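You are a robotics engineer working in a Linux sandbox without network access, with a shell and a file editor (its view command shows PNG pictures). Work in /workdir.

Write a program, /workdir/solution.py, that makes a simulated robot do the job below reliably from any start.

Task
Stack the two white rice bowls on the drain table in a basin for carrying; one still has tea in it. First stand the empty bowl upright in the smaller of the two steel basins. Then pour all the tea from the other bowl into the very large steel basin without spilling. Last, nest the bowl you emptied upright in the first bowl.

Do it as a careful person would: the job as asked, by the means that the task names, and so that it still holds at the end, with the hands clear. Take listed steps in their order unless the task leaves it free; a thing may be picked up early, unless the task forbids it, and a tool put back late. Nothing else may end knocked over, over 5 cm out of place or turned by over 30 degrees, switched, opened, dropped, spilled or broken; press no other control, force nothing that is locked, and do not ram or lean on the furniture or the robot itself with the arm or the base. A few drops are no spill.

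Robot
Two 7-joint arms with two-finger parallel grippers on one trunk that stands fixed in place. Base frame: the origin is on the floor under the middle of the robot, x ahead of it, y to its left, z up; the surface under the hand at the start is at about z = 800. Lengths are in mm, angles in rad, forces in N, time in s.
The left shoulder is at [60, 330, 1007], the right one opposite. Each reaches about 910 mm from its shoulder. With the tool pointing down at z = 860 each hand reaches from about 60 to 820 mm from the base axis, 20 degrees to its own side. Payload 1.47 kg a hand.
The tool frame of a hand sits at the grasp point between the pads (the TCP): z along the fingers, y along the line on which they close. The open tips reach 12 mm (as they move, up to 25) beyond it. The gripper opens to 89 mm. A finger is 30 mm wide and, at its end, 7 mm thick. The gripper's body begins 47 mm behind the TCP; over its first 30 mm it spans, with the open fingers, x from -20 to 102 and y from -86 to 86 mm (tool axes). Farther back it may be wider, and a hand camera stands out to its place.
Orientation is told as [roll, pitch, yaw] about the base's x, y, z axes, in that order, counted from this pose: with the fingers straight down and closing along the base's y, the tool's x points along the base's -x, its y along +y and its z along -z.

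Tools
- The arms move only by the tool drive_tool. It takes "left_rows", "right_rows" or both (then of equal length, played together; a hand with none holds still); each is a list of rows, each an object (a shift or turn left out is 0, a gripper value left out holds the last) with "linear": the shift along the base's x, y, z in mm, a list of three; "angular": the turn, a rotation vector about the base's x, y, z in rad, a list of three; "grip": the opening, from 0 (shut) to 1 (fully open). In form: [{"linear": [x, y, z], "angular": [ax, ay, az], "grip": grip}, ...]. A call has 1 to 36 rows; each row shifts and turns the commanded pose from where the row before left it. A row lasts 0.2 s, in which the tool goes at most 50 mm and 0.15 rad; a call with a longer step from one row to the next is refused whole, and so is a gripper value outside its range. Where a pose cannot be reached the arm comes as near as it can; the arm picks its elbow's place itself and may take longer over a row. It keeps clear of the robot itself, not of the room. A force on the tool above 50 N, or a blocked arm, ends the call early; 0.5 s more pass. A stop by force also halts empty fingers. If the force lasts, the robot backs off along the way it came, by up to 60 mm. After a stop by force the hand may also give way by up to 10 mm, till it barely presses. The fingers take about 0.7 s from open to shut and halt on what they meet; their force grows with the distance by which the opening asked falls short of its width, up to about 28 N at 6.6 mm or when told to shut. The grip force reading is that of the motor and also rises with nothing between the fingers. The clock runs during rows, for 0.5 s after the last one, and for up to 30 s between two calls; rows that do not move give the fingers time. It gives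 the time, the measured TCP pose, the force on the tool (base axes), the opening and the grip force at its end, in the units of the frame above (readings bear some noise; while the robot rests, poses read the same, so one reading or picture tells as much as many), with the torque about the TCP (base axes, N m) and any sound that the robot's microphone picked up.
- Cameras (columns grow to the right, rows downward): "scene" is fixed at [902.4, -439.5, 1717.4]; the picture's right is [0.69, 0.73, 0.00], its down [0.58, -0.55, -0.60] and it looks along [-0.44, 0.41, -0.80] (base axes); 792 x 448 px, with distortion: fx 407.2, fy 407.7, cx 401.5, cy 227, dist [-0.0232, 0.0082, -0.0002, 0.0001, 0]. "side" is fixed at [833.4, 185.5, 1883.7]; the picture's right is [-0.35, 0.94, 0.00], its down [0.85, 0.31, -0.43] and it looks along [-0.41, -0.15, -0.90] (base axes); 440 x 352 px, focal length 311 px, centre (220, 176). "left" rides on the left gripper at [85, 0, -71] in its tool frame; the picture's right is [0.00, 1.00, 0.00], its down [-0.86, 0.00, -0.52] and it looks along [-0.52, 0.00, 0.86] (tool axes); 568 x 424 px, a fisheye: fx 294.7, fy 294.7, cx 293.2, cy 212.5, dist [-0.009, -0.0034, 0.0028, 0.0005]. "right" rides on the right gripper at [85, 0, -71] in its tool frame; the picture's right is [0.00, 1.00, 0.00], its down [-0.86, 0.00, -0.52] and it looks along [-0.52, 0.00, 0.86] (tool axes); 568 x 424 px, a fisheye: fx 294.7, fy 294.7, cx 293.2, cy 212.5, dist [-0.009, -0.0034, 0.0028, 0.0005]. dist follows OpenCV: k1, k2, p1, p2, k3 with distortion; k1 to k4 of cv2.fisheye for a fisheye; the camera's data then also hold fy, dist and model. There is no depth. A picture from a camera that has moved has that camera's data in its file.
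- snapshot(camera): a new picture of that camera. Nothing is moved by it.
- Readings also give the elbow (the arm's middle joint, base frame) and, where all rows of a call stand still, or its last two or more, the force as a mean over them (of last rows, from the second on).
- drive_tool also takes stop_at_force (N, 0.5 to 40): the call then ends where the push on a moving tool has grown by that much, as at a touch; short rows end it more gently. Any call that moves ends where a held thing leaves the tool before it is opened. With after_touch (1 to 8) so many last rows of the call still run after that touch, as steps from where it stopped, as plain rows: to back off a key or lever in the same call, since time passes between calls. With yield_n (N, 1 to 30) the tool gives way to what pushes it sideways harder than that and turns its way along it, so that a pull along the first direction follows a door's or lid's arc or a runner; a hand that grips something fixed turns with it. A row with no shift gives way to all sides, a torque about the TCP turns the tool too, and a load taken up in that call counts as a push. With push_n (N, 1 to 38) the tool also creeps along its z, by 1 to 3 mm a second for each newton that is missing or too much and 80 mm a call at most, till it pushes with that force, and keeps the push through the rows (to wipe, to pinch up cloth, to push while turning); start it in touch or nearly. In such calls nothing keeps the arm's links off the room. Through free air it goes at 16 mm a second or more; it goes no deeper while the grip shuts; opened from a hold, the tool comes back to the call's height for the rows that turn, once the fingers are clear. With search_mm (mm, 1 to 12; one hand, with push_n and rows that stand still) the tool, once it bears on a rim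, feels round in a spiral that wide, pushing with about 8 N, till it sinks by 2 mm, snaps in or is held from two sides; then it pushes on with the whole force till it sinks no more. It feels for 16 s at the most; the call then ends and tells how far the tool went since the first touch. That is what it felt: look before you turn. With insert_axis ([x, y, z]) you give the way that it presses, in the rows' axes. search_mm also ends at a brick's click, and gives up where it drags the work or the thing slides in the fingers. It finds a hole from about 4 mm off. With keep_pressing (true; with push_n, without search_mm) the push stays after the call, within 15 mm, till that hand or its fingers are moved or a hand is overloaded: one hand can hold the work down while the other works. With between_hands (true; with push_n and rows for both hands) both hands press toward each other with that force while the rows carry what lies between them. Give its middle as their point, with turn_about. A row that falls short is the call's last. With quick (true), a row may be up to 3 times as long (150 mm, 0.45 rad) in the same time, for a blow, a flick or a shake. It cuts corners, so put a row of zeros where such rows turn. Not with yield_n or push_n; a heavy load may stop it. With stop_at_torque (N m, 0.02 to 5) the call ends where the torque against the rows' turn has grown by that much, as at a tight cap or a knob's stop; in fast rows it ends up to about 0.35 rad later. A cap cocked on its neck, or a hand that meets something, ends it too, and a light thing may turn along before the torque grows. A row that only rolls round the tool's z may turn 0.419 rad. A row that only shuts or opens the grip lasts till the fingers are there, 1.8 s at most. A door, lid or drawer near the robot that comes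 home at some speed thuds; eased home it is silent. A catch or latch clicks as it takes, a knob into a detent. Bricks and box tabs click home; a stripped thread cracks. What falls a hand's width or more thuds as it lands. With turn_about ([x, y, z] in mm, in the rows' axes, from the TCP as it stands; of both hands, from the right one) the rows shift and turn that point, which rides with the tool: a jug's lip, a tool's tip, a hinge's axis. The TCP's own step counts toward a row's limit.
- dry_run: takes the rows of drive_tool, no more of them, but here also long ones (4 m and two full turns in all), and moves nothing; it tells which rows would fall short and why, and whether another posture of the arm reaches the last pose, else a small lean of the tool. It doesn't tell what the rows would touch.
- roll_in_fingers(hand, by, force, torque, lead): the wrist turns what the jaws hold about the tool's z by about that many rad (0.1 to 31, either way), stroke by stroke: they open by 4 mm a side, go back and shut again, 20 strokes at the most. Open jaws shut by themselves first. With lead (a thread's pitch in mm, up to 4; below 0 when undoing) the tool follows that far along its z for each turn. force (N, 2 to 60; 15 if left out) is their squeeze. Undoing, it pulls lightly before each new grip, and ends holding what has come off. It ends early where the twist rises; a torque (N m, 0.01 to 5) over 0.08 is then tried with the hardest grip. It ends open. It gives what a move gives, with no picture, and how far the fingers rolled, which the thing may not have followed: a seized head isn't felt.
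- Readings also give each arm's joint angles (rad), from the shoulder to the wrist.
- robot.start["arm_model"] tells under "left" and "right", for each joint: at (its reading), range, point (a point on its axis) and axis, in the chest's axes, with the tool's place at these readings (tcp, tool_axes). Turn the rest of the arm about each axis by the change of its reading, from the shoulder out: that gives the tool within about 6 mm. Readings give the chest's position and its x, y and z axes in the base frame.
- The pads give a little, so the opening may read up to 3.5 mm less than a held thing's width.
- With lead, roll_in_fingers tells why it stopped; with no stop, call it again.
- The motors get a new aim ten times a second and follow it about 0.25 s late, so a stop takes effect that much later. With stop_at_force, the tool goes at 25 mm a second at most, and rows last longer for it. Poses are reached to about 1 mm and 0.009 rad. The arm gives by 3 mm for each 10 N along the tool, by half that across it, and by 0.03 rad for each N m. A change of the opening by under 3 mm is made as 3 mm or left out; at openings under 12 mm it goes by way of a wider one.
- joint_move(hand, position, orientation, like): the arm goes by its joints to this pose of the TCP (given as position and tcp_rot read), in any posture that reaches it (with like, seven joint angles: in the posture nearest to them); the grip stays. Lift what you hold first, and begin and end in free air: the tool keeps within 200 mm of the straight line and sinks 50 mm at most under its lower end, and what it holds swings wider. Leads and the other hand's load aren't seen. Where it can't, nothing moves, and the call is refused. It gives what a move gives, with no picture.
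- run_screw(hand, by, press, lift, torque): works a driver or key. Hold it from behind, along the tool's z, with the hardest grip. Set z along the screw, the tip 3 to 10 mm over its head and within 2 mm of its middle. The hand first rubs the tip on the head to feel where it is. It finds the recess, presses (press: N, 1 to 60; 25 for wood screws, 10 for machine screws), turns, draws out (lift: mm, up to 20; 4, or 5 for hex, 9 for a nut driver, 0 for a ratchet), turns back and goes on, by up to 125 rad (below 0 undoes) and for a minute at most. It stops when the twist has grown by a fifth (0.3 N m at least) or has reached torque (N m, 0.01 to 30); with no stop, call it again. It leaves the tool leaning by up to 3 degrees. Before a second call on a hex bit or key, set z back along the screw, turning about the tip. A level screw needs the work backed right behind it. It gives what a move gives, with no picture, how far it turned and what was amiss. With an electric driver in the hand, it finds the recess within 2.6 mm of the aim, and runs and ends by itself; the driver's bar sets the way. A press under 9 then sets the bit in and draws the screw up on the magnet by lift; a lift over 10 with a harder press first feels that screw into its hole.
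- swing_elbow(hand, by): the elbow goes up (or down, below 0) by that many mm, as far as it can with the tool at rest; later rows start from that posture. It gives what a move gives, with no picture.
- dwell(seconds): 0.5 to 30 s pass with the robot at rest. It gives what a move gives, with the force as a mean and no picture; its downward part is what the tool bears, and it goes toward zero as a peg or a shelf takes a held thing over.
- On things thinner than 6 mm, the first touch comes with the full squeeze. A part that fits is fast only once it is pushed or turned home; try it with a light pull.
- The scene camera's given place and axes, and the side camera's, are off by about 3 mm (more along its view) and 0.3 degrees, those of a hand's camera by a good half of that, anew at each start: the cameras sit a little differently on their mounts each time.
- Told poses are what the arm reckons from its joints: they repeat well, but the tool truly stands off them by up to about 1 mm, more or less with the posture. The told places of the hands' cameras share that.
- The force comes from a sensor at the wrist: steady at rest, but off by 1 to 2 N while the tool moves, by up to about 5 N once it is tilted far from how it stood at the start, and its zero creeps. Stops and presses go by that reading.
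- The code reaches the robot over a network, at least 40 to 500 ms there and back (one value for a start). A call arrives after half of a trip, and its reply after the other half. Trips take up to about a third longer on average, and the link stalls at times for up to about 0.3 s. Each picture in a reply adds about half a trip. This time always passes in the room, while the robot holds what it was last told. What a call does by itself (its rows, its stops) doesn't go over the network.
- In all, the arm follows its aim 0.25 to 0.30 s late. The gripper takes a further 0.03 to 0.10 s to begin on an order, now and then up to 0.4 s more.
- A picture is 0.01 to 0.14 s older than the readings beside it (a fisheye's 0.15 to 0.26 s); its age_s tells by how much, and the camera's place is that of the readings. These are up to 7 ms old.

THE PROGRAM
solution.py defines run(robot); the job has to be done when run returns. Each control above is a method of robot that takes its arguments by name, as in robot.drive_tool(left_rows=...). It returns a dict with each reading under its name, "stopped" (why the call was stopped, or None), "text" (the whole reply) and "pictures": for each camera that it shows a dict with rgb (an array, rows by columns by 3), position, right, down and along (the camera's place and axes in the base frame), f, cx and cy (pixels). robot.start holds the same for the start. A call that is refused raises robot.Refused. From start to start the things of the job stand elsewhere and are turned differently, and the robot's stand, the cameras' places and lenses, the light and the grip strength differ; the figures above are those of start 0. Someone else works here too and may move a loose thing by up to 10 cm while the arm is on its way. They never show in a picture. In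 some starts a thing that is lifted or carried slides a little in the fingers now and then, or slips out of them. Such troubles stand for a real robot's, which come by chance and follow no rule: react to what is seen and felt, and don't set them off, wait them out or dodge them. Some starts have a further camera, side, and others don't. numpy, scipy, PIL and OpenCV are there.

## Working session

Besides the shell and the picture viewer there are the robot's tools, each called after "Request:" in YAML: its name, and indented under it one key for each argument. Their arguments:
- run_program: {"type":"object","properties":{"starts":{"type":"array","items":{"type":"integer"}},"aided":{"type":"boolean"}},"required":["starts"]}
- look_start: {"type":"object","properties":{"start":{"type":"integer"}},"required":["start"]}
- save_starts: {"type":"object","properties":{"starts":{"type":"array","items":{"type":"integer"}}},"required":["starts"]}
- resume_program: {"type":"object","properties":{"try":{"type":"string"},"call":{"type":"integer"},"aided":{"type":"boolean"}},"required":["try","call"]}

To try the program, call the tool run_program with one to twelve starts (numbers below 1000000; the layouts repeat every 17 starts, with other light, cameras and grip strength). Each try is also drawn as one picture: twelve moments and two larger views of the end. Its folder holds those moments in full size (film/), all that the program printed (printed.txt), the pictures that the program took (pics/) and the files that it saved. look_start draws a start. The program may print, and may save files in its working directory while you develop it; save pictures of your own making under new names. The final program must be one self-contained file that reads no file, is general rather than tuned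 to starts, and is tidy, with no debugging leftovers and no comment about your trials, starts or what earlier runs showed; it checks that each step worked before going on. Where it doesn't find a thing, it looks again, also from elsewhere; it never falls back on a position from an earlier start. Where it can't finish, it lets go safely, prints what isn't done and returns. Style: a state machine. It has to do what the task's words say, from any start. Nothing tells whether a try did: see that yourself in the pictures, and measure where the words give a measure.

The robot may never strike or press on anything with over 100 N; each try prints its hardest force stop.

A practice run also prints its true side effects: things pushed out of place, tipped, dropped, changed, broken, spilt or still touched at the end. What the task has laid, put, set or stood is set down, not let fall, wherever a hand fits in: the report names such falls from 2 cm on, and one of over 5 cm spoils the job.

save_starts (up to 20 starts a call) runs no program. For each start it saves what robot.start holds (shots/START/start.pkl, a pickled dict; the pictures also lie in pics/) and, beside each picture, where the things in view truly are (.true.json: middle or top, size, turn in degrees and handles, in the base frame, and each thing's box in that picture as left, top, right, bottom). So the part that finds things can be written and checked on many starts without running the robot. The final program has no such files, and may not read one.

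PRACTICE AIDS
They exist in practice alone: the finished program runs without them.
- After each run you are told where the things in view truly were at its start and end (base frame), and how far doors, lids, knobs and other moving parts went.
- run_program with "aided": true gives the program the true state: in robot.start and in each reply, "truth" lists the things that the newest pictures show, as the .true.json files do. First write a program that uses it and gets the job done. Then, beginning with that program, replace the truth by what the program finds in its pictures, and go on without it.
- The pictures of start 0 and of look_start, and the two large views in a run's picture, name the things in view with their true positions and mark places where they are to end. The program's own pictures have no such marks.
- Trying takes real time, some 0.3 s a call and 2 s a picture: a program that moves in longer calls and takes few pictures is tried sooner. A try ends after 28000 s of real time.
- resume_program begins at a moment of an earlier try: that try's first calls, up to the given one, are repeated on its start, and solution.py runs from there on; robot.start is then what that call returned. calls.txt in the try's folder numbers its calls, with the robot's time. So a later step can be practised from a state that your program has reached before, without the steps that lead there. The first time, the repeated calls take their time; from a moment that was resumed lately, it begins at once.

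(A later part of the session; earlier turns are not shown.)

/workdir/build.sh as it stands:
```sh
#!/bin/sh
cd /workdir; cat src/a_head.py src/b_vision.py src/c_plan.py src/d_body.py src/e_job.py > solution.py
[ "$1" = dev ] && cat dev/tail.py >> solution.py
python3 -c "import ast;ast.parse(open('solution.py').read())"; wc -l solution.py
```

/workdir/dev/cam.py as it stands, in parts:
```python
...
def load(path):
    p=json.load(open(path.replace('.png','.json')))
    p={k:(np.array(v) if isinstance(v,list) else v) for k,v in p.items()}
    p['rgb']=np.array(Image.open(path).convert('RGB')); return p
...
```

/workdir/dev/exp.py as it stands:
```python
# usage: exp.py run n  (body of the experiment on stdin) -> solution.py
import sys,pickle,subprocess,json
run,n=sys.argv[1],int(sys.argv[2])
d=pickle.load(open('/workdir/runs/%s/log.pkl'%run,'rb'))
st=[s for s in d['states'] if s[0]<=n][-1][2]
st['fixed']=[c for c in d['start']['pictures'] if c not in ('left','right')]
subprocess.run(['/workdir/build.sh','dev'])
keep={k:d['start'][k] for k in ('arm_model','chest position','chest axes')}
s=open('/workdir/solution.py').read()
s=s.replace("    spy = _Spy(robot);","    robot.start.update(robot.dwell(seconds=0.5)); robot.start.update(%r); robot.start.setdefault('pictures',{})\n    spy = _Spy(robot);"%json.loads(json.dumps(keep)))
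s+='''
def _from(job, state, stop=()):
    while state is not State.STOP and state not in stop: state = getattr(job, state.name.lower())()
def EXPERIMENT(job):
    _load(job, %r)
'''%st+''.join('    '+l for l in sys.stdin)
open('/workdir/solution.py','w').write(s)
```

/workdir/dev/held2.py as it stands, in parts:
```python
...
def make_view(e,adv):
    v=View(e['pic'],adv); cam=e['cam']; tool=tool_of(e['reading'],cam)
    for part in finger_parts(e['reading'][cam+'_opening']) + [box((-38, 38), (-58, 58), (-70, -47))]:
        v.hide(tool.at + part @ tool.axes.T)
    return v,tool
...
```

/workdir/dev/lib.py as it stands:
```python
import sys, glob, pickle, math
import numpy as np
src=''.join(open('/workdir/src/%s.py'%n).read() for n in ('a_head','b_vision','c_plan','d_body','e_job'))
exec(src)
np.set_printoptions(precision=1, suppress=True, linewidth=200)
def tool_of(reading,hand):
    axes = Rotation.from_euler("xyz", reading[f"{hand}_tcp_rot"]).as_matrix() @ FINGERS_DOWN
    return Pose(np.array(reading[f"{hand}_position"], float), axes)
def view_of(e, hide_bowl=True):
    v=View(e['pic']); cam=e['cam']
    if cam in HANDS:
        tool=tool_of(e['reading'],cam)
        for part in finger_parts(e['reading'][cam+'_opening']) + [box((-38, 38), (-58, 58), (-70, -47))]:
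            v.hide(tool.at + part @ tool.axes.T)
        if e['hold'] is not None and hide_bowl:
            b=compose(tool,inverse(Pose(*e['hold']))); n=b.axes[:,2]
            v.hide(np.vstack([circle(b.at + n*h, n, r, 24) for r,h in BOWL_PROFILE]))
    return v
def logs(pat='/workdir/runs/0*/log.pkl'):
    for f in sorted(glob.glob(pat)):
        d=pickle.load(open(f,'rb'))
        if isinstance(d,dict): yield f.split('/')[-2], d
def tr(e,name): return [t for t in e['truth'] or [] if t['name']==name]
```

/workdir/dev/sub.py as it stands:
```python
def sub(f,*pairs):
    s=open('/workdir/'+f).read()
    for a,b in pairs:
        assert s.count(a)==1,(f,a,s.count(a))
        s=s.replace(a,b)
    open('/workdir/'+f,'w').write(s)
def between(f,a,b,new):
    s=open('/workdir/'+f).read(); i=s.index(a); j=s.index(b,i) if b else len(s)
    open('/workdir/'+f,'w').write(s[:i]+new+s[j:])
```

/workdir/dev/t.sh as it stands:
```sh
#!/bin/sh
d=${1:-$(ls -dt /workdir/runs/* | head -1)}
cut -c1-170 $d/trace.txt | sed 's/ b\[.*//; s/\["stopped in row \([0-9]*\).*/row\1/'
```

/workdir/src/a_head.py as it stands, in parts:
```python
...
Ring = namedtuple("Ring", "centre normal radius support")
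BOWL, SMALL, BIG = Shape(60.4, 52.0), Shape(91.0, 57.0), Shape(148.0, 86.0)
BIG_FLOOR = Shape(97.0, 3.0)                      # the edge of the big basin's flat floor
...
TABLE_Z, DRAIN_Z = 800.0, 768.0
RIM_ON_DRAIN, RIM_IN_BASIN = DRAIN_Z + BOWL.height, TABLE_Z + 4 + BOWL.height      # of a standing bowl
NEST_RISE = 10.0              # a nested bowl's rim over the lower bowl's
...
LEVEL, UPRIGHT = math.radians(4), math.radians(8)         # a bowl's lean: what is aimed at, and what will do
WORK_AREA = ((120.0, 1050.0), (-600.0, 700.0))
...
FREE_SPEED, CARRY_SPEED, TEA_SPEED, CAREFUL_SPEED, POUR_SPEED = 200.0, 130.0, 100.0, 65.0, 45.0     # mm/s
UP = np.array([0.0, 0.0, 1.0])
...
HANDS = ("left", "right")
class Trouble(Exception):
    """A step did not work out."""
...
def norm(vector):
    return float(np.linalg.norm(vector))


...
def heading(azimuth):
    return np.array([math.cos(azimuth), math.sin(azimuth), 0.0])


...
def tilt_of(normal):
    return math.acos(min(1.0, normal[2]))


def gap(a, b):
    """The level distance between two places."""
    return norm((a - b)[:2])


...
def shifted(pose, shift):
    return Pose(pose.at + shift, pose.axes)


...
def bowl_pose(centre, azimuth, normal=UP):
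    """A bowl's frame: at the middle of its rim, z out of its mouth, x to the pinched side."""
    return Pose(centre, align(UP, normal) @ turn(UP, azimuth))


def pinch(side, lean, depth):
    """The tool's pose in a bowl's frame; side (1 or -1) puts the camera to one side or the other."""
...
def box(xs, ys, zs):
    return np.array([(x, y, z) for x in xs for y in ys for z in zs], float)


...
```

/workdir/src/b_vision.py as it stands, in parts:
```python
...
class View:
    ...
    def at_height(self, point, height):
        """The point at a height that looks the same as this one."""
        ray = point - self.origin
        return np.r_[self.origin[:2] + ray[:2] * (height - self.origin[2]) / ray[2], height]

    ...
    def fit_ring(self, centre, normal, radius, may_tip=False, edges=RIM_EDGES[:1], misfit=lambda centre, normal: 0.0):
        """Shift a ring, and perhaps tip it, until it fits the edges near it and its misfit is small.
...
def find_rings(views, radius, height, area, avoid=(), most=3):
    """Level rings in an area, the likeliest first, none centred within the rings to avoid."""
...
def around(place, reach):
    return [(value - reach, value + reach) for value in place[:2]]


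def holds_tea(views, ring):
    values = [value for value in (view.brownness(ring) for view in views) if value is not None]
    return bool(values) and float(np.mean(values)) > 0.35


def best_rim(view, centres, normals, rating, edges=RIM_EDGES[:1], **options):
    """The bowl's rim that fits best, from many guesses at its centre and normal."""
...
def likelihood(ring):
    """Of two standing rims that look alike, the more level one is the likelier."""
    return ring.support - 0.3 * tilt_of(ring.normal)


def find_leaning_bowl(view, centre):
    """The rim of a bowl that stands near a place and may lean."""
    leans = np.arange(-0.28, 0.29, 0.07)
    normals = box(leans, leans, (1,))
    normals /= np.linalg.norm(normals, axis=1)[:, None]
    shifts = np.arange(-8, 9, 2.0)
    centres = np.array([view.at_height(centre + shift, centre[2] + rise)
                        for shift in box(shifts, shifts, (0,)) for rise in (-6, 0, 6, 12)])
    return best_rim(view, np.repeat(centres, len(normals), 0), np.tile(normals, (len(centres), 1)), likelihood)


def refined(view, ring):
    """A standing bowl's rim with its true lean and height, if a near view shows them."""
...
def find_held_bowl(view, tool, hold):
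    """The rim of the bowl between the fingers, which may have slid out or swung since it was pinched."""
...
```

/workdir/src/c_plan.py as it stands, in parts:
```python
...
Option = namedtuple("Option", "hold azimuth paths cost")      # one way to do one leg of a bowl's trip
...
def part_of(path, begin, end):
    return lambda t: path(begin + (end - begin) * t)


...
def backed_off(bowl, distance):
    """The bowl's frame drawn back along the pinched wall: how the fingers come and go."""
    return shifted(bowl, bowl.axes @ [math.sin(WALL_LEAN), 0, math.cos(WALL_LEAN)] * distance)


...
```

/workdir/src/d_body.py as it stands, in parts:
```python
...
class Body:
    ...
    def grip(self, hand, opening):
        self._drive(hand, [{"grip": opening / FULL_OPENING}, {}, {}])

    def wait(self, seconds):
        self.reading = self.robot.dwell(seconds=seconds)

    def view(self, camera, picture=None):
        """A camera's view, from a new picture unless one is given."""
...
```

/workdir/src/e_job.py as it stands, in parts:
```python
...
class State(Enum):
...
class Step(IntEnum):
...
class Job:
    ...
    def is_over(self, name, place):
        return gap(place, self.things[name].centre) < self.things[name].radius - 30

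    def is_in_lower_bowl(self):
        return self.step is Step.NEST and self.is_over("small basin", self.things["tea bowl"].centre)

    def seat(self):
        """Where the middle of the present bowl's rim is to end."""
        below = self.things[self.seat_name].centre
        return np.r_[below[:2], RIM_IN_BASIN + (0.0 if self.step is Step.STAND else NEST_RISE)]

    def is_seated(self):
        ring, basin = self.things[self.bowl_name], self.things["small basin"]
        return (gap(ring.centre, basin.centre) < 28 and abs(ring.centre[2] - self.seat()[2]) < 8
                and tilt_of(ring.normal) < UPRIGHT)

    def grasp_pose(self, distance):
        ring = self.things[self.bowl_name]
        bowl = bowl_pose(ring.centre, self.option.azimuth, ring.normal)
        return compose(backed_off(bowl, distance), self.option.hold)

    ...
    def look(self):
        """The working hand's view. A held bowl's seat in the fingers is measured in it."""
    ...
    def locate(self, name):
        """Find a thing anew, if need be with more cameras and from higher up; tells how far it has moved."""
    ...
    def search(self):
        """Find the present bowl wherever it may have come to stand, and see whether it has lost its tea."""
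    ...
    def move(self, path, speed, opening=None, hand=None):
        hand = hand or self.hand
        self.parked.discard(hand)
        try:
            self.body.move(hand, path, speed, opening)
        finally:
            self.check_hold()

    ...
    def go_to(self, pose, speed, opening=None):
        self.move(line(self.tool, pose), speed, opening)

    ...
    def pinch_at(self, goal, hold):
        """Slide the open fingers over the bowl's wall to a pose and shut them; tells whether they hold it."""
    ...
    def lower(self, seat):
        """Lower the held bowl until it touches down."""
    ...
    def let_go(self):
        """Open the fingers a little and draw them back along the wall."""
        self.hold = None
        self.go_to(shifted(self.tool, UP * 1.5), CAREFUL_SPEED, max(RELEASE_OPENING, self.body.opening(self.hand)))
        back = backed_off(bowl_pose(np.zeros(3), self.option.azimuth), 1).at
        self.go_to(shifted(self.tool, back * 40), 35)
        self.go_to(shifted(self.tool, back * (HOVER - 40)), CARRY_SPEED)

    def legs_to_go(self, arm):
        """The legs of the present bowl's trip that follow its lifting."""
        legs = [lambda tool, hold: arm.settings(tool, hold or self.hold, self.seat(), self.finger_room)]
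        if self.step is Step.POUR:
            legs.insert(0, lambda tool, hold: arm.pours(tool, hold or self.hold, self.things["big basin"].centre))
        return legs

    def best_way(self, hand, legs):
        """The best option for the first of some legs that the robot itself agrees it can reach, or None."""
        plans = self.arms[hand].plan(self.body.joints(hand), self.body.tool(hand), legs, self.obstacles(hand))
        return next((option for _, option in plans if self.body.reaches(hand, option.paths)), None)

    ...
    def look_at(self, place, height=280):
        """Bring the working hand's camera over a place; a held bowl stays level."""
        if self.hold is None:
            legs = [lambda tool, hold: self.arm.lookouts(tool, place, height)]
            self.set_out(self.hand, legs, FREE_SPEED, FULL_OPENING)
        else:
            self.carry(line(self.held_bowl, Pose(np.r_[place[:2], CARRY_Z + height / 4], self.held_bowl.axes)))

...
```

```bash
cd /workdir && cp -r src /tmp/src_old && python3 - <<'EOF'
exec(open('dev/sub.py').read())
between('src/b_vision.py','def refined(','def find_held_bowl(','''def refined(view, ring):
    """A standing bowl's rim with its true lean and height, if a near view shows them."""
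    level, leaning = view.fit_ring(ring.centre, UP, BOWL.radius), find_leaning_bowl(view, ring.centre)
    fit = leaning if leaning.support > 0.7 and likelihood(leaning) > level.support + 0.03 else level
    if fit.support < 0.5:
        return ring
    if tilt_of(fit.normal) > LEVEL:
        return fit
    if abs(fit.centre[2] - RIM_ON_DRAIN) < 14:
        return Ring(view.at_height(fit.centre, RIM_ON_DRAIN), UP, BOWL.radius, fit.support)
    return fit._replace(normal=UP)


''')
between('src/e_job.py','    def search(self):','    # ---- moving','''    def search(self):
        """Find the present bowl wherever it may have come to stand, and see whether it has lost its tea.

        The fixed cameras only tell where to look; the hand's camera has to see the bowl from close by."""
        name = self.bowl_name
        place = self.things[name].centre
        heights = {RIM_ON_DRAIN, RIM_IN_BASIN, self.seat()[2]}
        for attempt in range(6):
            self.look_at(place, 200 + 20 * attempt)
            views = [self.look()] + [self.body.view(camera) for camera in self.body.fixed_cameras]
            for basin in ("big basin", "small basin"):
                known = self.things[basin]
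                self.things[basin] = self.recognise(basin, views, around(known.centre, 130), [known.centre[2]]) or known
            ring = self.recognise(name, views[:1], around(place, 100), heights)
            if ring:
                self.things[name] = ring
                if self.step is Step.POUR and not holds_tea(views, ring) and not self.is_over("big basin", ring.centre):
                    self.spilt = True
                return
            guess = self.recognise(name, views, WORK_AREA, heights)
            aside = self.things[name].centre + heading(2.1 * attempt) * 100
            place = guess.centre if guess and gap(guess.centre, place) > 20 else aside
        raise Trouble(f"the {name} is not to be seen")

    def recognise(self, name, views, area, heights):
        """The rim of a thing within an area, or None. The first view is the working hand's."""
        shape = self.SHAPES[name]
        avoid = [self.things["big basin"]] if shape is SMALL else []
        if name == self.bowl_name == "empty bowl":
            avoid = [self.things["tea bowl"]]
        rings = [ring for height in heights for ring in find_rings(views, shape.radius, height, area, avoid)]
        if shape is BIG:
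            rings += [Ring(np.r_[floor.centre[:2], TABLE_Z + BIG.height], UP, BIG.radius, floor.support)
                      for floor in find_rings(views, BIG_FLOOR.radius, TABLE_Z + BIG_FLOOR.height, area)]
        if name == self.bowl_name:
            rings = [refined(views[0], ring) for ring in rings if ring.support > 0.3]
        if shape is BOWL:
            rings = [ring for ring in rings if self.may_be(name, views, ring)]
        return max((ring for ring in rings if ring.support > 0.5), key=likelihood, default=None)

    def may_be(self, name, views, ring):
        """Tell the two bowls from each other, and from the floor of the small basin."""
        rise = ring.centre[2] - RIM_IN_BASIN if self.is_over("small basin", ring.centre) else math.inf
        if name == "empty bowl":
            return rise > -15 and not holds_tea(views, ring)
        return rise > 0.65 * NEST_RISE

''')
EOF
./build.sh
cat > dev/reco.py <<'EOF'
import sys; A=sys.argv[1:]; sys.argv=sys.argv[:1]
exec(open('/workdir/dev/held2.py').read().split("if __name__")[0])
if A: exec(''.join(open(A[0]+'/%s.py'%n).read() for n in ('a_head','b_vision','c_plan','d_body','e_job')))
C=[]
for pat in ('010_*','011_*'):
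  for run,d in logs('/workdir/runs/%s/log.pkl'%pat):
    S=d['states']
    for e in d['log']:
        n,name,st=[s for s in S if s[0]<e['n']][-1]
        if name in('inspect','approach','grasp') and e['cam'] in HANDS and e['hold'] is None: C.append((run,name,e,st))
def w(c):
    run,name,e,st=c; v,tool=make_view(e,st['advance'][e['cam']])
    j=Job.__new__(Job); j.step=Step(st['steps_done']); j.things={k: Ring(np.array(r[0]), np.array(r[1]), r[2], r[3]) for k, r in st['things'].items()}
    b=j.things[j.bowl_name].centre
    r=j.recognise(j.bowl_name,[v],around(b,10),[b[2]]) or j.recognise(j.bowl_name,[v],around(b,150),[b[2]])
    if r is None: return (run,name,e['n'],None)
    t=min(tr(e,'white rice bowl'),key=lambda t:norm(np.array(t['centre'])+UP*26-r.centre)); d=r.centre-25*r.normal-t['centre']
    return (run,name,e['n'],round(r.support,2),round(norm(d[:2]),1),round(d[2],1),round(math.degrees(tilt_of(r.normal))-t['tilt'],1))
with mp.Pool(2) as p: R=p.map(w,C)
print(len(R),'none',[r for r in R if r[3] is None]); R=[r for r in R if r[3] is not None]
for k in ('approach','grasp','inspect'):
    a=np.array([r[3:] for r in R if r[1]==k]); print(k,len(a),'min',a.min(0).tolist(),'med',np.median(a,0).tolist(),'max',a.max(0).tolist())
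print([r for r in R if r[4]>5 or abs(r[5])>4.5 or abs(r[6])>4])
EOF
OMP_NUM_THREADS=1 python3 dev/reco.py /tmp/src_old; echo; OMP_NUM_THREADS=1 python3 dev/reco.py
```

```text
1269 solution.py
162 none []
approach 42 min [0.59, 0.2, 0.0, -1.0] med [0.845, 1.9, 0.0, 0.0] max [0.93, 5.7, 2.9, 0.0]
grasp 42 min [0.62, 0.3, 0.0, -0.8] med [0.8, 1.9, 0.0, 0.0] max [0.94, 7.5, 1.7, 0.4]
inspect 78 min [0.84, 0.1, -0.6, -4.0] med [0.89, 1.9, 1.3, 0.0] max [0.96, 4.7, 4.3, 0.2]
[('011_start18', 'grasp', 8, 0.77, 7.5, np.float64(0.0), 0.0), ('011_start22', 'approach', 6, 0.85, 5.7, np.float64(0.0), 0.0), ('011_start23', 'approach', 6, 0.89, 5.6, np.float64(0.0), 0.0), ('011_start27', 'approach', 27, 0.82, 5.2, np.float64(0.0), 0.0)]

162 none []
approach 42 min [0.59, 0.2, 0.0, -1.0] med [0.84, 1.95, 0.0, 0.0] max [0.91, 5.7, 2.9, 0.0]
grasp 42 min [0.62, 0.3, 0.0, -0.8] med [0.795, 1.9, 0.0, 0.0] max [0.94, 7.5, 1.7, 0.4]
inspect 78 min [0.83, 0.3, -0.1, -4.0] med [0.89, 1.8, 1.45, 0.0] max [0.96, 5.0, 4.3, 0.2]
[('011_start18', 'grasp', 8, 0.77, 7.5, np.float64(0.0), 0.0), ('011_start22', 'approach', 6, 0.85, 5.7, np.float64(0.0), 0.0), ('011_start23', 'approach', 6, 0.89, 5.6, np.float64(0.0), 0.0)]
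```

```bash
cd /workdir && python3 dev/exp.py 011_start21 50 <<'EOF'
job.step = Step.NEST
job.look()
job.body.grip(job.hand, 25); job.body.wait(1); job.body.grip(job.hand, 0)
job.survey = lambda: State.TO_SEAT
job.run()
EOF
```

```text
1346 solution.py
```

Request:
resume_program:
  try: "011_start21"
  call: 50
  aided: true

```text
start 21: the program ran to its end; ended at 244 s after 46 calls; force stops 0; side effects: none; picture: runs/015_start21/film.png
truly, at the start (base frame, mm): white rice bowl middle [631.0, -202.0, 795.0], turned 98.0 degrees; steel basin middle [418.0, 108.0, 829.0], turned 85.0 degrees; white rice bowl middle [747.0, 92.0, 795.0], turned -165.0 degrees; big steel basin middle [340.0, -190.0, 843.0], turned -90.0 degrees; bowl top [631.0, -202.0, 777.0], turned 98.0 degrees
truly, at the end (base frame, mm): white rice bowl middle [426.0, 114.0, 831.0], turned 97.0 degrees; steel basin middle [418.0, 108.0, 829.0], turned 85.0 degrees; white rice bowl middle [426.0, 114.0, 840.0], turned 30.0 degrees; big steel basin middle [340.0, -190.0, 843.0], turned -90.0 degrees; bowl top [426.0, 114.0, 813.0], turned 97.0 degrees
TO_SEAT: the tea bowl slipped out of the fingers | Done: the tea is in the big basin and the bowls are stacked in the small one.
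```

```bash
cd /workdir && dev/t.sh
```

```text
true w[422, 110, 831]/0 s[418, 108, 829]/0 w[353, -202, 938]/0
    held tip [ 49.6   0.3 -24.2] swing 0.6 wall 21.1 mid [ 349.2 -202.1  936.2] tilt 1.0 s0.69 op 5.6 truedepth 26.1
TO_SEAT t=154 #4 right
TO_SEAT: the tea bowl slipped out of the fingers
RECOVER t=160 #6 right
      #9 true w[422, 110, 831]/0 s[418, 108, 829]/0 w[375, -224, 831]/0
    saw big basin 3 [ 338.1 -188.5  886. ] tilt 0.0 s0.74
    saw small basin 3 [416.6 107.9 857. ] tilt 0.0 s0.72
    saw tea bowl 1 None
    saw tea bowl 3 [ 374.3 -218.3  858.6] tilt 0.0 s0.80
    saw big basin 3 [ 338.2 -188.9  886. ] tilt 0.0 s0.64
    saw small basin 3 [416.1 102.5 857. ] tilt 0.0 s0.77
    saw tea bowl 1 [ 373.9 -222.7  856.4] tilt 0.0 s0.81
APPROACH t=175 #16 right
    saw tea bowl 1 [ 373.6 -223.7  856.1] tilt 0.0 s0.84
GRASP t=185 #19 right
    saw tea bowl 1 [ 373.8 -224.1  855.8] tilt 0.0 s0.76
      #22 drive_tool right 194.8 [332.6, -184.8, 852.9] F [0.6, 1.6, -0.8] op 29.6 []
LIFT t=197 #23 right
      #25 true w[422, 110, 831]/0 s[418, 108, 829]/0 w[355, -207, 937]/1
    held tip [ 51.4  -0.2 -23.9] swing 0.3 wall 20.4 mid [ 355.8 -211.4  935.5] tilt 0.0 s0.67 op 6.0 truedepth 25.5
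TO_SEAT t=201 #25 right
      #28 true w[422, 110, 831]/0 s[418, 108, 829]/0 w[417, 109, 939]/1
    held tip [ 50.1  -0.2 -24.2] swing -0.2 wall 20.3 mid [420.5 109.1 937.7] tilt 0.3 s0.73 op 6.0 truedepth 25.5
    saw empty bowl 1 [422.4 109.1 857.6] tilt 0.0 s0.96
SET_DOWN t=210 #28 right
      #30 true w[422, 110, 831]/0 s[418, 108, 829]/0 w[419, 109, 890]/1
    held tip [ 48.6  -0.1 -25.7] swing -0.6 wall 20.5 mid [420.4 108.2 889.6] tilt 0.4 s0.75 op 6.0 truedepth 26.0
    saw empty bowl 1 [424.3 109.4 857.6] tilt 0.0 s0.69
      #32 drive_tool right 218.6 [387.6, 65.6, 882.9] F [-0.1, 0.7, -1.4] op 6.0 row9
SHORTEN t=219 #32 right
      #34 drive_tool right 222.5 [386.1, 63.7, 897.0] F [0.2, 0.7, -0.8] op 16.8 []
SETTLE t=224 #35 right
      #38 drive_tool right 229.4 [386.3, 63.9, 885.3] F [0.6, 1.1, -1.9] op 6.0 row7
INSPECT t=236 #41 right
      #42 true w[426, 114, 831]/0 s[418, 108, 829]/0 w[426, 114, 840]/0
    saw small basin 1 [416.3 106.8 857. ] tilt 0.0 s0.74
    saw tea bowl 1 [425.7 112.9 866.2] tilt 0.0 s0.89
STOP t=236 #43 right
Done: the tea is in the big basin and the bowls are stacked in the small one.
```

```bash
cd /workdir && cat > /tmp/drop.txt <<'EOF'
job.look()
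o = job.best_way(job.hand, job.legs_to_go(job.arm))
job.move(part_of(o.paths[0], 0, FRACTION), CARRY_SPEED)
job.body.grip(job.hand, 25); job.body.wait(1); job.body.grip(job.hand, 0)
job.survey = job.check_hold
job.run()
EOF
sed 's/FRACTION/0.6/' /tmp/drop.txt | python3 dev/exp.py 011_start21 12
```

```text
1346 solution.py
```

Request:
resume_program:
  try: "011_start21"
  call: 11
  aided: true

```text
start 21: the program ran to its end; ended at 360 s after 161 calls; force stops 0; side effects: none; picture: runs/016_start21/film.png
truly, at the start (base frame, mm): white rice bowl middle [631.0, -202.0, 795.0], turned 98.0 degrees; steel basin middle [418.0, 108.0, 829.0], turned 85.0 degrees; white rice bowl middle [747.0, 92.0, 795.0], turned -165.0 degrees; big steel basin middle [340.0, -190.0, 843.0], turned -90.0 degrees; bowl top [631.0, -202.0, 777.0], turned 98.0 degrees
truly, at the end (base frame, mm): white rice bowl middle [418.0, 109.0, 831.0], turned 23.0 degrees; steel basin middle [418.0, 108.0, 829.0], turned 85.0 degrees; white rice bowl middle [414.0, 96.0, 849.0], turned -124.0 degrees; big steel basin middle [338.0, -190.0, 843.0], turned -84.0 degrees; bowl top [418.0, 109.0, 813.0], turned 23.0 degrees
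SURVEY: the empty bowl slipped out of the fingers | INSPECT: the tea bowl does not stand as it should | APPROACH: the tea bowl is not to be seen | RECOVER: the tea bowl is not to be seen | Done: the tea is in the big basin and the bowls are stacked in the small one.
```

```bash
cd /workdir && dev/t.sh | head -40; sed 's/FRACTION/0.6/' /tmp/drop.txt | python3 dev/exp.py 011_start21 51
```

```text
true w[615, -220, 938]/0 s[418, 108, 829]/0 w[747, 92, 795]/0
    held tip [ 49.8   0.1 -20.6] swing 0.2 wall 20.6 mid [ 613.4 -219.6  938.1] tilt 0.3 s0.60 op 6.0 truedepth 20.5
SURVEY: the empty bowl slipped out of the fingers
RECOVER t=50 #6 right
      #9 true w[479, -49, 827]/0 s[418, 108, 829]/0 w[747, 92, 795]/0
    saw big basin 3 [ 338.2 -188.6  886. ] tilt 0.0 s0.69
    saw small basin 3 [417.1 108.6 857. ] tilt 0.0 s0.71
    saw empty bowl 1 [479.  -47.1 854.1] tilt 0.0 s0.76
APPROACH t=53 #11 right
    saw empty bowl 1 [478.9 -49.8 853.4] tilt 0.0 s0.73
GRASP t=63 #14 right
    saw empty bowl 1 [479.  -49.5 853.2] tilt 0.0 s0.84
      #17 drive_tool right 72.9 [513.1, -98.0, 855.2] F [0.6, -0.4, 0.8] op 29.6 []
LIFT t=75 #18 right
      #20 true w[493, -70, 936]/1 s[418, 108, 829]/0 w[747, 92, 795]/0
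    held tip [ 50.1   0.1 -19.6] swing -0.5 wall 20.6 mid [492.1 -71.  936.6] tilt 0.6 s0.68 op 5.6 truedepth 19.0
TO_SEAT t=79 #20 right
      #23 true w[421, 112, 937]/0 s[418, 108, 829]/0 w[747, 92, 795]/0
    held tip [ 50.6   0.  -19.7] swing -0.7 wall 20.8 mid [419.6 113.1 937.8] tilt 0.2 s0.55 op 5.6 truedepth 18.8
    saw small basin 1 [417.5 107.5 857. ] tilt 0.0 s0.82
SET_DOWN t=87 #23 right
      #25 true w[423, 111, 878]/0 s[418, 108, 829]/0 w[747, 92, 795]/0
    held tip [ 50.5   0.1 -19.6] swing -0.6 wall 20.7 mid [420.7 111.5 878.4] tilt 0.2 s0.61 op 5.6 truedepth 19.1
    saw small basin 1 [415.8 107.5 857. ] tilt 0.0 s0.59
      #27 drive_tool right 97.0 [381.9, 65.9, 860.0] F [0.3, 0.9, -1.3] op 5.6 row14
INSPECT t=104 #30 right
      #31 true w[421, 111, 831]/0 s[418, 108, 829]/0 w[747, 92, 795]/0
    saw small basin 1 [414.5 107.9 857. ] tilt 0.0 s0.70
    saw empty bowl 1 [419.3 110.2 857.8] tilt 0.0 s0.94
APPROACH t=104 #32 right
    saw tea bowl 1 [745.6  93.7 820. ] tilt 0.0 s0.86
    advance 5.5
GRASP t=114 #35 right
    saw tea bowl 1 [745.   93.2 820. ] tilt 0.0 s0.84
    advance 4.9
      #38 drive_tool right 123.5 [696.9, 64.4, 815.3] F [0.1, 1.2, -0.7] op 30.0 []
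LIFT t=126 #39 right
      #41 true w[421, 111, 831]/0 s[418, 108, 829]/0 w[723, 80, 936]/1
    held tip [ 46.2   0.1 -27.4] swing -0.3 wall 21.9 mid [721.6  80.7 935.6] tilt 1.3 s0.76 op 5.6 truedepth 27.8
TO_BIG t=130 #41 right
1346 solution.py
```

Request:
resume_program:
  try: "011_start21"
  call: 50
  aided: true

```text
start 21: the program ran to its end; ended at 158 s after 7 calls; force stops 0; side effects: bowl is still touched; picture: runs/017_start21/film.png
truly, at the start (base frame, mm): white rice bowl middle [631.0, -202.0, 795.0], turned 98.0 degrees; steel basin middle [418.0, 108.0, 829.0], turned 85.0 degrees; white rice bowl middle [747.0, 92.0, 795.0], turned -165.0 degrees; big steel basin middle [340.0, -190.0, 843.0], turned -90.0 degrees; bowl top [631.0, -202.0, 777.0], turned 98.0 degrees
truly, at the end (base frame, mm): white rice bowl middle [422.0, 110.0, 831.0], turned 96.0 degrees; steel basin middle [418.0, 108.0, 829.0], turned 85.0 degrees; white rice bowl middle [394.0, -10.0, 921.0], turned -99.0 degrees; big steel basin middle [340.0, -191.0, 843.0], turned -90.0 degrees; bowl top [422.0, 110.0, 813.0], turned 96.0 degrees; purple cloth middle [535.0, -379.0, 797.0], its own corners [[474.0, -307.0, 801.0], [471.0, -313.0, 804.0], [470.0, -315.0, 807.0], [482.0, -307.0, 810.0]], 25% lying open
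Traceback (most recent call last):
  File "solution.py", line 1343, in run
    try: EXPERIMENT(job) if 'EXPERIMENT' in globals() else job.run()
         ~~~~~~~~~~^^^^^
  File "solution.py", line 1358, in EXPERIMENT
    job.run()
    ~~~~~~~^^
  File "solution.py", line 786, in run
    state = getattr(self, state.name.lower())()
                          ^^^^^^^^^^
AttributeError: 'NoneType' object has no attribute 'name'
Traceback (most recent call last): | AttributeError: 'NoneType' object has no attribute 'name'
```

```bash
cd /workdir && dev/t.sh | head -60
```

```text
true w[422, 110, 831]/0 s[418, 108, 829]/0 w[353, -202, 938]/0
    held tip [ 49.6   0.3 -24.2] swing 0.6 wall 21.1 mid [ 349.2 -202.1  936.2] tilt 1.0 s0.69 op 5.6 truedepth 26.1
Traceback (most recent call last):
  File "solution.py", line 1343, in run
    try: EXPERIMENT(job) if 'EXPERIMENT' in globals() else job.run()
         ~~~~~~~~~~^^^^^
  File "solution.py", line 1358, in EXPERIMENT
    job.run()
    ~~~~~~~^^
  File "solution.py", line 786, in run
    state = getattr(self, state.name.lower())()
                          ^^^^^^^^^^
AttributeError: 'NoneType' object has no attribute 'name'
```

```bash
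cd /workdir && dev/t.sh runs/016_start21 | awk '/^SET_DOWN/{n++} n>=2'; ls runs/016_start21/pics | grep right.png | tr '\n' ' '
```

```text
SET_DOWN t=195 #62 right
      #64 true w[421, 111, 831]/0 s[418, 108, 829]/0 w[422, 110, 889]/0
    held tip [ 46.5  -0.  -27.2] swing -0.4 wall 22.1 mid [419.8 109.9 888.5] tilt 0.4 s0.55 op 5.6 truedepth 27.7
    saw empty bowl 1 [419.5 111.8 857.8] tilt 0.0 s0.60
      #66 drive_tool right 205.1 [402.2, 59.2, 875.9] F [0.7, 1.0, -0.1] op 5.6 row12
SHORTEN t=205 #66 right
      #68 drive_tool right 208.9 [400.2, 55.6, 890.2] F [0.4, 0.1, -1.3] op 17.2 []
SETTLE t=211 #69 right
      #72 drive_tool right 216.0 [400.2, 55.7, 882.7] F [0.1, 0.4, -1.1] op 5.6 row8
INSPECT t=222 #75 right
      #76 true w[418, 109, 831]/0 s[418, 108, 829]/0 w[414, 96, 849]/25
    saw small basin 1 [416.4 108.6 857. ] tilt 0.0 s0.82
    saw tea bowl 1 None
    saw tea bowl 1 None
    saw tea bowl 3 None
    saw tea bowl 3 None
    saw tea bowl 3 [414.8 106.3 872.4] tilt 24.6 s0.85
INSPECT: the tea bowl does not stand as it should
RECOVER t=231 #85 right
    saw big basin 3 [ 335.7 -193.8  886. ] tilt 0.0 s0.62
    saw small basin 3 [417.2 107.2 857. ] tilt 0.0 s0.67
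    saw tea bowl 1 [414.7 105.9 869. ] tilt 24.7 s0.78
APPROACH t=236 #90 right
    saw tea bowl 1 None
    saw tea bowl 1 None
    saw tea bowl 3 None
    saw tea bowl 3 None
    saw tea bowl 3 None
    saw tea bowl 3 None
    saw tea bowl 3 None
    saw tea bowl 3 None
    saw tea bowl 3 None
    saw tea bowl 3 None
APPROACH: the tea bowl is not to be seen
RECOVER t=264 #111 right
    saw big basin 3 [ 333.6 -193.8  886. ] tilt 0.0 s0.55
    saw small basin 3 [417.6 109.8 857. ] tilt 0.0 s0.67
    saw tea bowl 1 None
    saw tea bowl 3 None
    saw big basin 3 [ 324.2 -193.4  886. ] tilt 0.0 s0.57
    saw small basin 3 [419.2 110.2 857. ] tilt 0.0 s0.66
    saw tea bowl 1 None
    saw tea bowl 3 [416.6 106.6 866. ] tilt 0.0 s0.59
    saw big basin 3 [ 337.4 -191.8  886. ] tilt 0.0 s0.57
    saw small basin 3 [418.  110.4 857. ] tilt 0.0 s0.73
    saw tea bowl 1 None
    saw tea bowl 3 None
    saw big basin 3 [ 337.5 -187.   886. ] tilt 0.0 s0.70
    saw small basin 3 [415.6 108.7 857. ] tilt 0.0 s0.75
    saw tea bowl 1 None
    saw tea bowl 3 None
    saw big basin 3 [ 333.8 -195.4  886. ] tilt 0.0 s0.52
    saw small basin 3 [418.5 110.2 857. ] tilt 0.0 s0.72
    saw tea bowl 1 None
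    saw tea bowl 3 None
    saw big basin 3 [ 325.6 -193.9  886. ] tilt 0.0 s0.66
    saw small basin 3 [417.5 110.9 857. ] tilt 0.0 s0.75
    saw tea bowl 1 None
    saw tea bowl 3 [417.1 110.6 872.6] tilt 10.9 s0.71
RECOVER: the tea bowl is not to be seen
RECOVER t=318 #141 right
    saw big basin 3 [ 333.8 -193.8  886. ] tilt 0.0 s0.55
    saw small basin 3 [417.6 110.7 857. ] tilt 0.0 s0.72
    saw tea bowl 1 None
    saw tea bowl 3 None
    saw big basin 3 [ 324.3 -193.5  886. ] tilt 0.0 s0.56
    saw small basin 3 [418.6 110.7 857. ] tilt 0.0 s0.68
    saw tea bowl 1 None
    saw tea bowl 3 None
    saw big basin 3 [ 333.4 -198.4  886. ] tilt 0.0 s0.61
    saw small basin 3 [417.  111.4 857. ] tilt 0.0 s0.75
    saw tea bowl 1 [415.9 109.8 862.9] tilt 0.0 s0.57
INSPECT t=346 #156 right
    saw small basin 1 [417.5 111.4 857. ] tilt 0.0 s0.85
    saw tea bowl 1 [415.9 110.  862.6] tilt 0.0 s0.59
STOP t=346 #158 right
Done: the tea is in the big basin and the bowls are stacked in the small one.
019_right.png 029_right.png 035_right.png 037_right.png 043_right.png 047_right.png 049_right.png 057_right.png 059_right.png 063_right.png 066_right.png 071_right.png 077_right.png 079_right.png 083_right.png 085_right.png 088_right.png 092_right.png 094_right.png 098_right.png 100_right.png 114_right.png 115_right.png 116_right.png 121_right.png 126_right.png 131_right.png 132_right.png 137_right.png 142_right.png 147_right.png 152_right.png 157_right.png 162_right.png 167_right.png 172_right.png 177_right.png 182_right.png 187_right.png 192_right.png 195_right.png 196_right.png 
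```

```bash
cd /workdir && python3 - <<'EOF'
import pickle,numpy as np,cv2
d=pickle.load(open('runs/016_start21/log.pkl','rb'))
L=[e for e in d['log'] if e['cam']=='right' and e['n']>=64]
print([e['n'] for e in L])
ims=[cv2.putText(np.clip(e['pic']['rgb'][...,::-1]*1.4,0,255).astype(np.uint8).copy(),str(e['n']),(3,14),0,.5,(0,255,255)) for e in [L[i] for i in (0,1,4,5,6,-1)]]
cv2.imwrite('pics/m.png',np.vstack([np.hstack(ims[:3]),np.hstack(ims[3:])]))
EOF
```

```text
[64, 76, 77, 78, 83, 88, 93, 94, 99, 104, 109, 114, 119, 124, 129, 134, 139, 144, 149, 154, 157, 158]
```

View /workdir/pics/m.png

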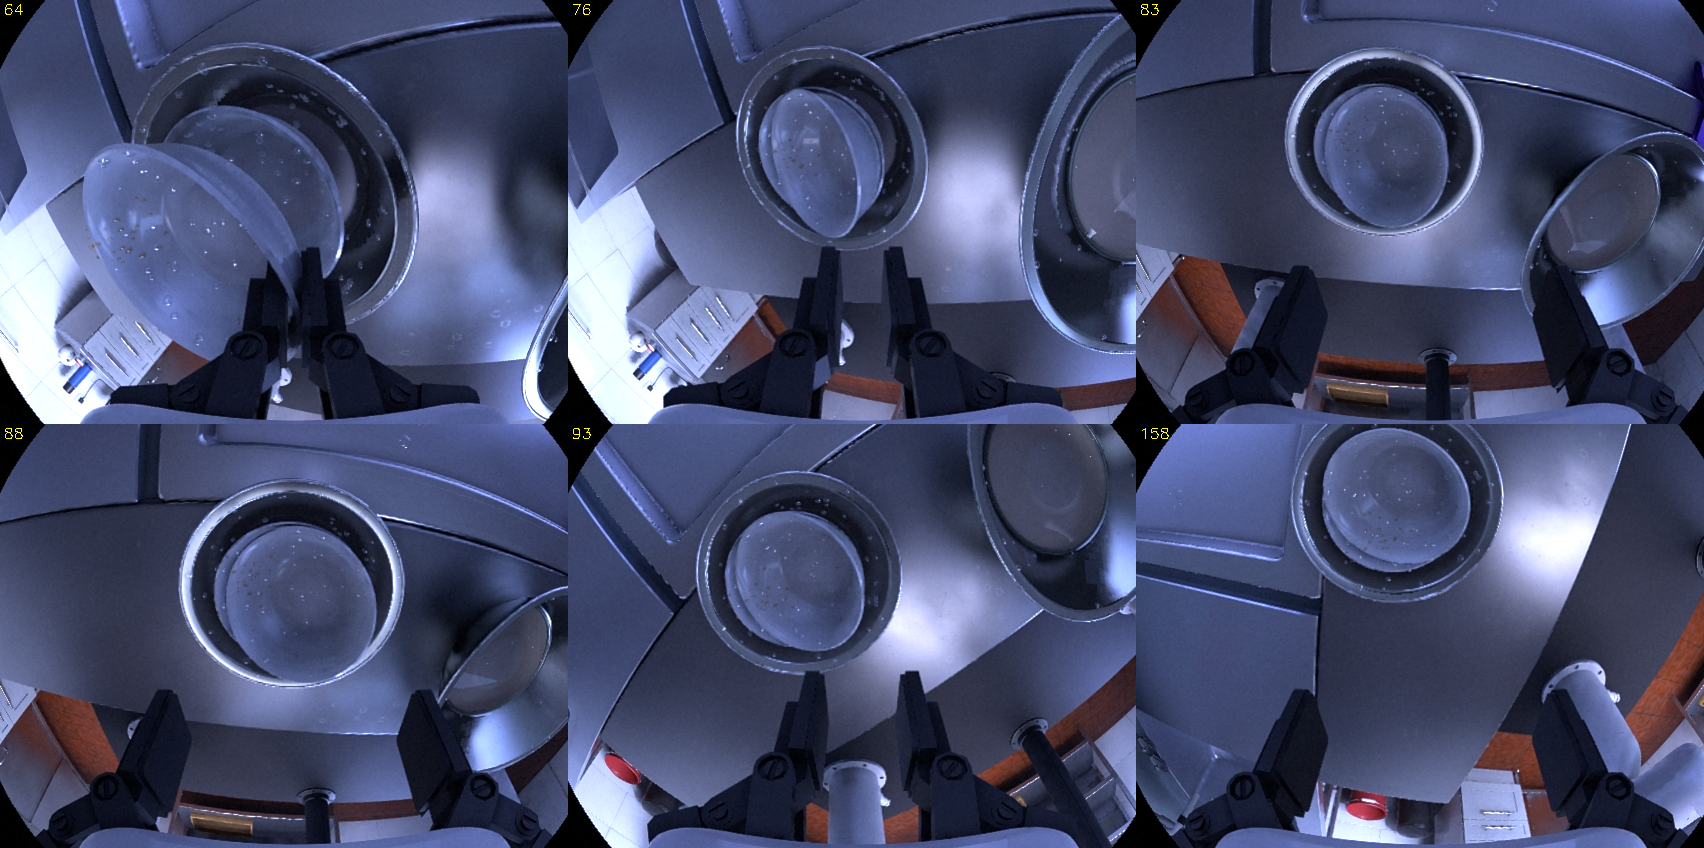

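```bash
cd /workdir && python3 - <<'EOF'
exec(open('dev/sub.py').read())
between('src/b_vision.py','def find_leaning_bowl(','def refined(','''def disc(radius, step):
    """The points of a level grid that lie within a radius."""
    values = np.arange(-int(radius / step), int(radius / step) + 1) * step
    points = box(values, values, (0,))
    return points[np.linalg.norm(points, axis=1) <= radius]


def find_leaning_bowl(view, centre, most_lean=0.3, reach=9.0):
    """The rim of a bowl that stands near a place and may lean."""
    normals = disc(math.tan(most_lean), 0.07) + UP
    normals /= np.linalg.norm(normals, axis=1)[:, None]
    centres = np.array([view.at_height(centre + shift, centre[2] + rise)
                        for shift in disc(reach, 2.0) for rise in (-6, 0, 6, 12)])
    return best_rim(view, np.repeat(centres, len(normals), 0), np.tile(normals, (len(centres), 1)), likelihood)


''')
sub('src/e_job.py',
("""            rings = [refined(views[0], ring) for ring in rings if ring.support > 0.3]
""","""            rings = [refined(views[0], ring) for ring in rings if ring.support > 0.3]
            if self.is_in_lower_bowl() and not any(ring.support > 0.8 for ring in rings):
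                rings.append(find_leaning_bowl(views[0], self.things[name].centre, 0.6, 17.0))
"""),
("""                and tilt_of(ring.normal) < UPRIGHT)""","""                and tilt_of(ring.normal) < UPRIGHT and ring.support > 0.7)"""))
sub('src/b_vision.py',("return ring.support - 0.3 * tilt_of(ring.normal)","return ring.support - 0.3 * min(tilt_of(ring.normal), 0.25)"))
EOF
cat > dev/reco2.py <<'EOF'
import sys,time; A=sys.argv[1:]; sys.argv=sys.argv[:1]
exec(open('/workdir/dev/held2.py').read().split("if __name__")[0])
d=pickle.load(open('/workdir/runs/016_start21/log.pkl','rb')); S=d['states']
for e in d['log']:
    if e['cam']!='right' or e['n']<76: continue
    n,name,st=[s for s in S if s[0]<e['n']][-1]
    v,tool=make_view(e,st['advance'][e['cam']])
    j=Job.__new__(Job); j.step=Step(st['steps_done']); j.things={k: Ring(np.array(r[0]), np.array(r[1]), r[2], r[3]) for k, r in st['things'].items()}
    b=j.things[j.bowl_name].centre; t=time.time()
    r=j.recognise(j.bowl_name,[v],around(b,10),[b[2]])
    print(e['n'],name,r and (r.centre,round(math.degrees(tilt_of(r.normal)),1),round(r.support,2)),'%.1fs'%(time.time()-t))
EOF
python3 dev/reco2.py
```

```text
76 inspect None 4.3s
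77 inspect None 3.3s
78 inspect None 3.1s
83 inspect (array([414.7, 106.3, 872.2]), 24.5, 0.85) 0.3s
88 recover (array([414.7, 105.9, 869. ]), 24.7, 0.78) 3.4s
93 approach (array([415.1, 107.3, 873.6]), 25.2, 0.8) 3.4s
94 approach (array([415.2, 107.3, 873.6]), 25.2, 0.81) 3.3s
99 approach (array([416. , 106.6, 874.4]), 25.3, 0.74) 3.2s
104 approach None 3.1s
109 approach (array([417.4, 108.6, 864.7]), 2.5, 0.76) 3.2s
114 recover (array([416.6, 107.8, 873.7]), 25.2, 0.84) 3.8s
119 recover (array([417.4, 108.2, 873. ]), 25.2, 0.83) 4.9s
124 recover None 3.3s
129 recover (array([417.4, 106.7, 863.5]), 3.0, 0.69) 3.4s
134 recover (array([417. , 108.5, 872.5]), 24.8, 0.78) 3.2s
139 recover (array([416.6, 109.1, 875.8]), 27.8, 0.77) 3.9s
144 recover (array([416.8, 108.3, 873.6]), 25.2, 0.83) 3.9s
149 recover (array([417.3, 108.4, 872.8]), 25.1, 0.86) 3.3s
154 recover (array([416. , 108.6, 873.8]), 25.5, 0.9) 3.5s
157 inspect (array([415.9, 109.9, 862.7]), 0.0, 0.58) 3.2s
158 inspect (array([415.9, 108.6, 873.9]), 25.5, 0.89) 3.4s
```

```bash
cd /workdir && python3 - <<'EOF'
exec(open('dev/sub.py').read())
between('src/b_vision.py','def disc(','def refined(','''def disc(radius, step, hole=0.0):
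    """The points of a level grid that lie within a radius, but not within a hole in the middle."""
    values = np.arange(-int(radius / step), int(radius / step) + 1) * step
    points = box(values, values, (0,))
    distances = np.linalg.norm(points, axis=1)
    return points[(distances >= hole) & (distances <= radius)]


def find_leaning_bowl(view, centre, steeply=False):
    """The rim of a bowl that stands near a place and leans a little, or steeply."""
    normals = (disc(0.7, 0.07, 0.3) if steeply else disc(0.33, 0.07)) + UP
    normals /= np.linalg.norm(normals, axis=1)[:, None]
    centres = np.array([view.at_height(centre + shift, centre[2] + rise)
                        for shift in disc(17.0 if steeply else 9.0, 2.0) for rise in (-6, 0, 6, 12)])
    return best_rim(view, np.repeat(centres, len(normals), 0), np.tile(normals, (len(centres), 1)), likelihood)


''')
sub('src/e_job.py',("self.things[name].centre, 0.6, 17.0))","self.things[name].centre, steeply=True))"))
sub('src/b_vision.py',("return ring.support - 0.3 * min(tilt_of(ring.normal), 0.25)","return ring.support - 0.3 * min(tilt_of(ring.normal), 0.12)"))
EOF
python3 dev/reco2.py;  OMP_NUM_THREADS=1 python3 dev/reco.py
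```

```text
76 inspect (array([415.3, 106. , 873.4]), 24.8, 0.74) 3.8s
77 inspect (array([415.5, 106. , 873.4]), 24.8, 0.73) 2.8s
78 inspect (array([415.4, 106.1, 873.3]), 24.8, 0.75) 2.8s
83 inspect (array([414.8, 106.3, 872.4]), 24.6, 0.85) 0.3s
88 recover (array([414.7, 105.9, 869. ]), 24.7, 0.78) 2.7s
93 approach (array([415.1, 107.3, 873.6]), 25.2, 0.8) 2.8s
94 approach (array([415.2, 107.3, 873.6]), 25.2, 0.81) 3.1s
99 approach (array([415.7, 107. , 873.7]), 25.1, 0.74) 2.7s
104 approach (array([419. , 107. , 878.7]), 27.3, 0.68) 2.5s
109 approach (array([416.9, 102.8, 862.7]), 37.8, 0.76) 2.6s
114 recover (array([416.6, 107.8, 873.7]), 25.2, 0.84) 2.5s
119 recover (array([417.4, 108.2, 873. ]), 25.2, 0.83) 2.6s
124 recover (array([416.9, 107.6, 874. ]), 25.4, 0.79) 2.8s
129 recover (array([417.4, 107.6, 874.1]), 26.1, 0.67) 2.7s
134 recover (array([417. , 108.5, 872.5]), 24.8, 0.78) 2.8s
139 recover (array([416.6, 109.1, 875.8]), 27.8, 0.77) 2.7s
144 recover (array([416.8, 108.3, 873.6]), 25.2, 0.83) 2.7s
149 recover (array([417.3, 108.4, 872.8]), 25.1, 0.86) 2.8s
154 recover (array([410.2,  95.9, 872.1]), 38.4, 0.91) 2.6s
157 inspect (array([410.1,  95.9, 872.3]), 38.3, 0.9) 2.7s
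158 inspect (array([415.9, 108.6, 873.8]), 25.4, 0.89) 2.6s
162 none []
approach 42 min [0.59, 0.2, 0.0, -1.0] med [0.84, 1.95, 0.0, 0.0] max [0.91, 5.7, 2.9, 0.0]
grasp 42 min [0.62, 0.3, 0.0, -0.8] med [0.795, 1.9, 0.0, 0.0] max [0.94, 7.5, 1.7, 0.4]
inspect 78 min [0.83, 0.3, -0.1, -4.0] med [0.89, 1.8, 1.45, 0.0] max [0.96, 5.0, 4.3, 0.2]
[('011_start18', 'grasp', 8, 0.77, 7.5, np.float64(0.0), 0.0), ('011_start22', 'approach', 6, 0.85, 5.7, np.float64(0.0), 0.0), ('011_start23', 'approach', 6, 0.89, 5.6, np.float64(0.0), 0.0)]
```

```bash
cd /workdir && python3 - <<'EOF'
exec(open('dev/sub.py').read())
sub('src/b_vision.py',("return ring.support - 0.3 * min(tilt_of(ring.normal), 0.12)","return ring.support - 0.12 * math.sqrt(tilt_of(ring.normal))"))
EOF
python3 dev/reco2.py | awk '{printf "%s %s %s; ", $1, $6,$7}'
cat > /tmp/rel.txt <<'EOF'
def truth():
    T = sorted([t for t in job.robot.log[-1]['truth'] if t['name'] == 'white rice bowl'], key=lambda t: t['centre'][2])
    return np.array(T[0]['centre'], float), np.array(T[-1]['centre'], float), T[-1]['tilt']
job.locate('small basin'); job.locate('tea bowl')
az = job.option.azimuth; out = heading(az); side = 1 if job.option.hold.axes[0, 1] > 0 else -1
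back = backed_off(bowl_pose(np.zeros(3), az), 1).at
def rel_old(): job.let_go()
def rel_wide():
    job.hold = None
    job.go_to(shifted(job.tool, UP * 1.5), CAREFUL_SPEED, 17)
    job.go_to(shifted(job.tool, UP * 6), CAREFUL_SPEED, 34)
    job.go_to(shifted(job.tool, back * 40), 35); job.go_to(shifted(job.tool, back * 70), CARRY_SPEED)
def rel_wide1():
    job.hold = None
    job.go_to(shifted(job.tool, UP * 1.5), CAREFUL_SPEED, 34)
    job.go_to(shifted(job.tool, back * 40), 35); job.go_to(shifted(job.tool, back * 75), CARRY_SPEED)
for rel in (rel_old, rel_wide, rel_wide1):
  for depth, off in CASES:
    lo, up, tilt = truth(); ring = job.things['tea bowl']
    ring = ring._replace(centre=up + 25 * ring.normal); job.things['tea bowl'] = ring
    hold = pinch(side, 0, depth); job.option = Option(hold, az, [], 0)
    job.go_to(job.grasp_pose(30), CARRY_SPEED, 30)
    if not job.pinch_at(job.grasp_pose(0), hold): print('RES no pinch')
    else:
        job.go_to(shifted(job.tool, UP * 8), CAREFUL_SPEED)
        job.lower(np.r_[lo[:2], 866] + out * off)
    at = job.tool.at
    rel()
    job.locate('tea bowl'); lo2, up2, tilt2 = truth()
    print('RES', rel.__name__, 'depth', depth, 'off', off, 'tcp z %.1f' % at[2], 'tilt', tilt2, 'z', up2[2], 'lower moved %.0f' % ((lo2 - lo) @ out))
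EOF
sed 's/CASES/((11,-6),(11,-3),(11,0),(11,3),(15,-4),(15,0),(15,4))/' /tmp/rel.txt | python3 dev/exp.py 011_start21 67
```

```text
76 873.4]), 24.8,; 77 873.4]), 24.8,; 78 24.8, 0.75); 83 24.6, 0.85); 88 ]), 24.7,; 93 25.2, 0.8); 94 25.2, 0.81); 99 873.7]), 25.1,; 104 , 878.7]),; 109 37.8, 0.76); 114 25.2, 0.84); 119 ]), 25.2,; 124 ]), 25.4,; 129 ]), 25.9,; 134 872.5]), 24.8,; 139 27.8, 0.77); 144 25.2, 0.83); 149 25.1, 0.86); 154 873.8]), 25.5,; 157 25.5, 0.88); 158 25.4, 0.89); 1354 solution.py
```

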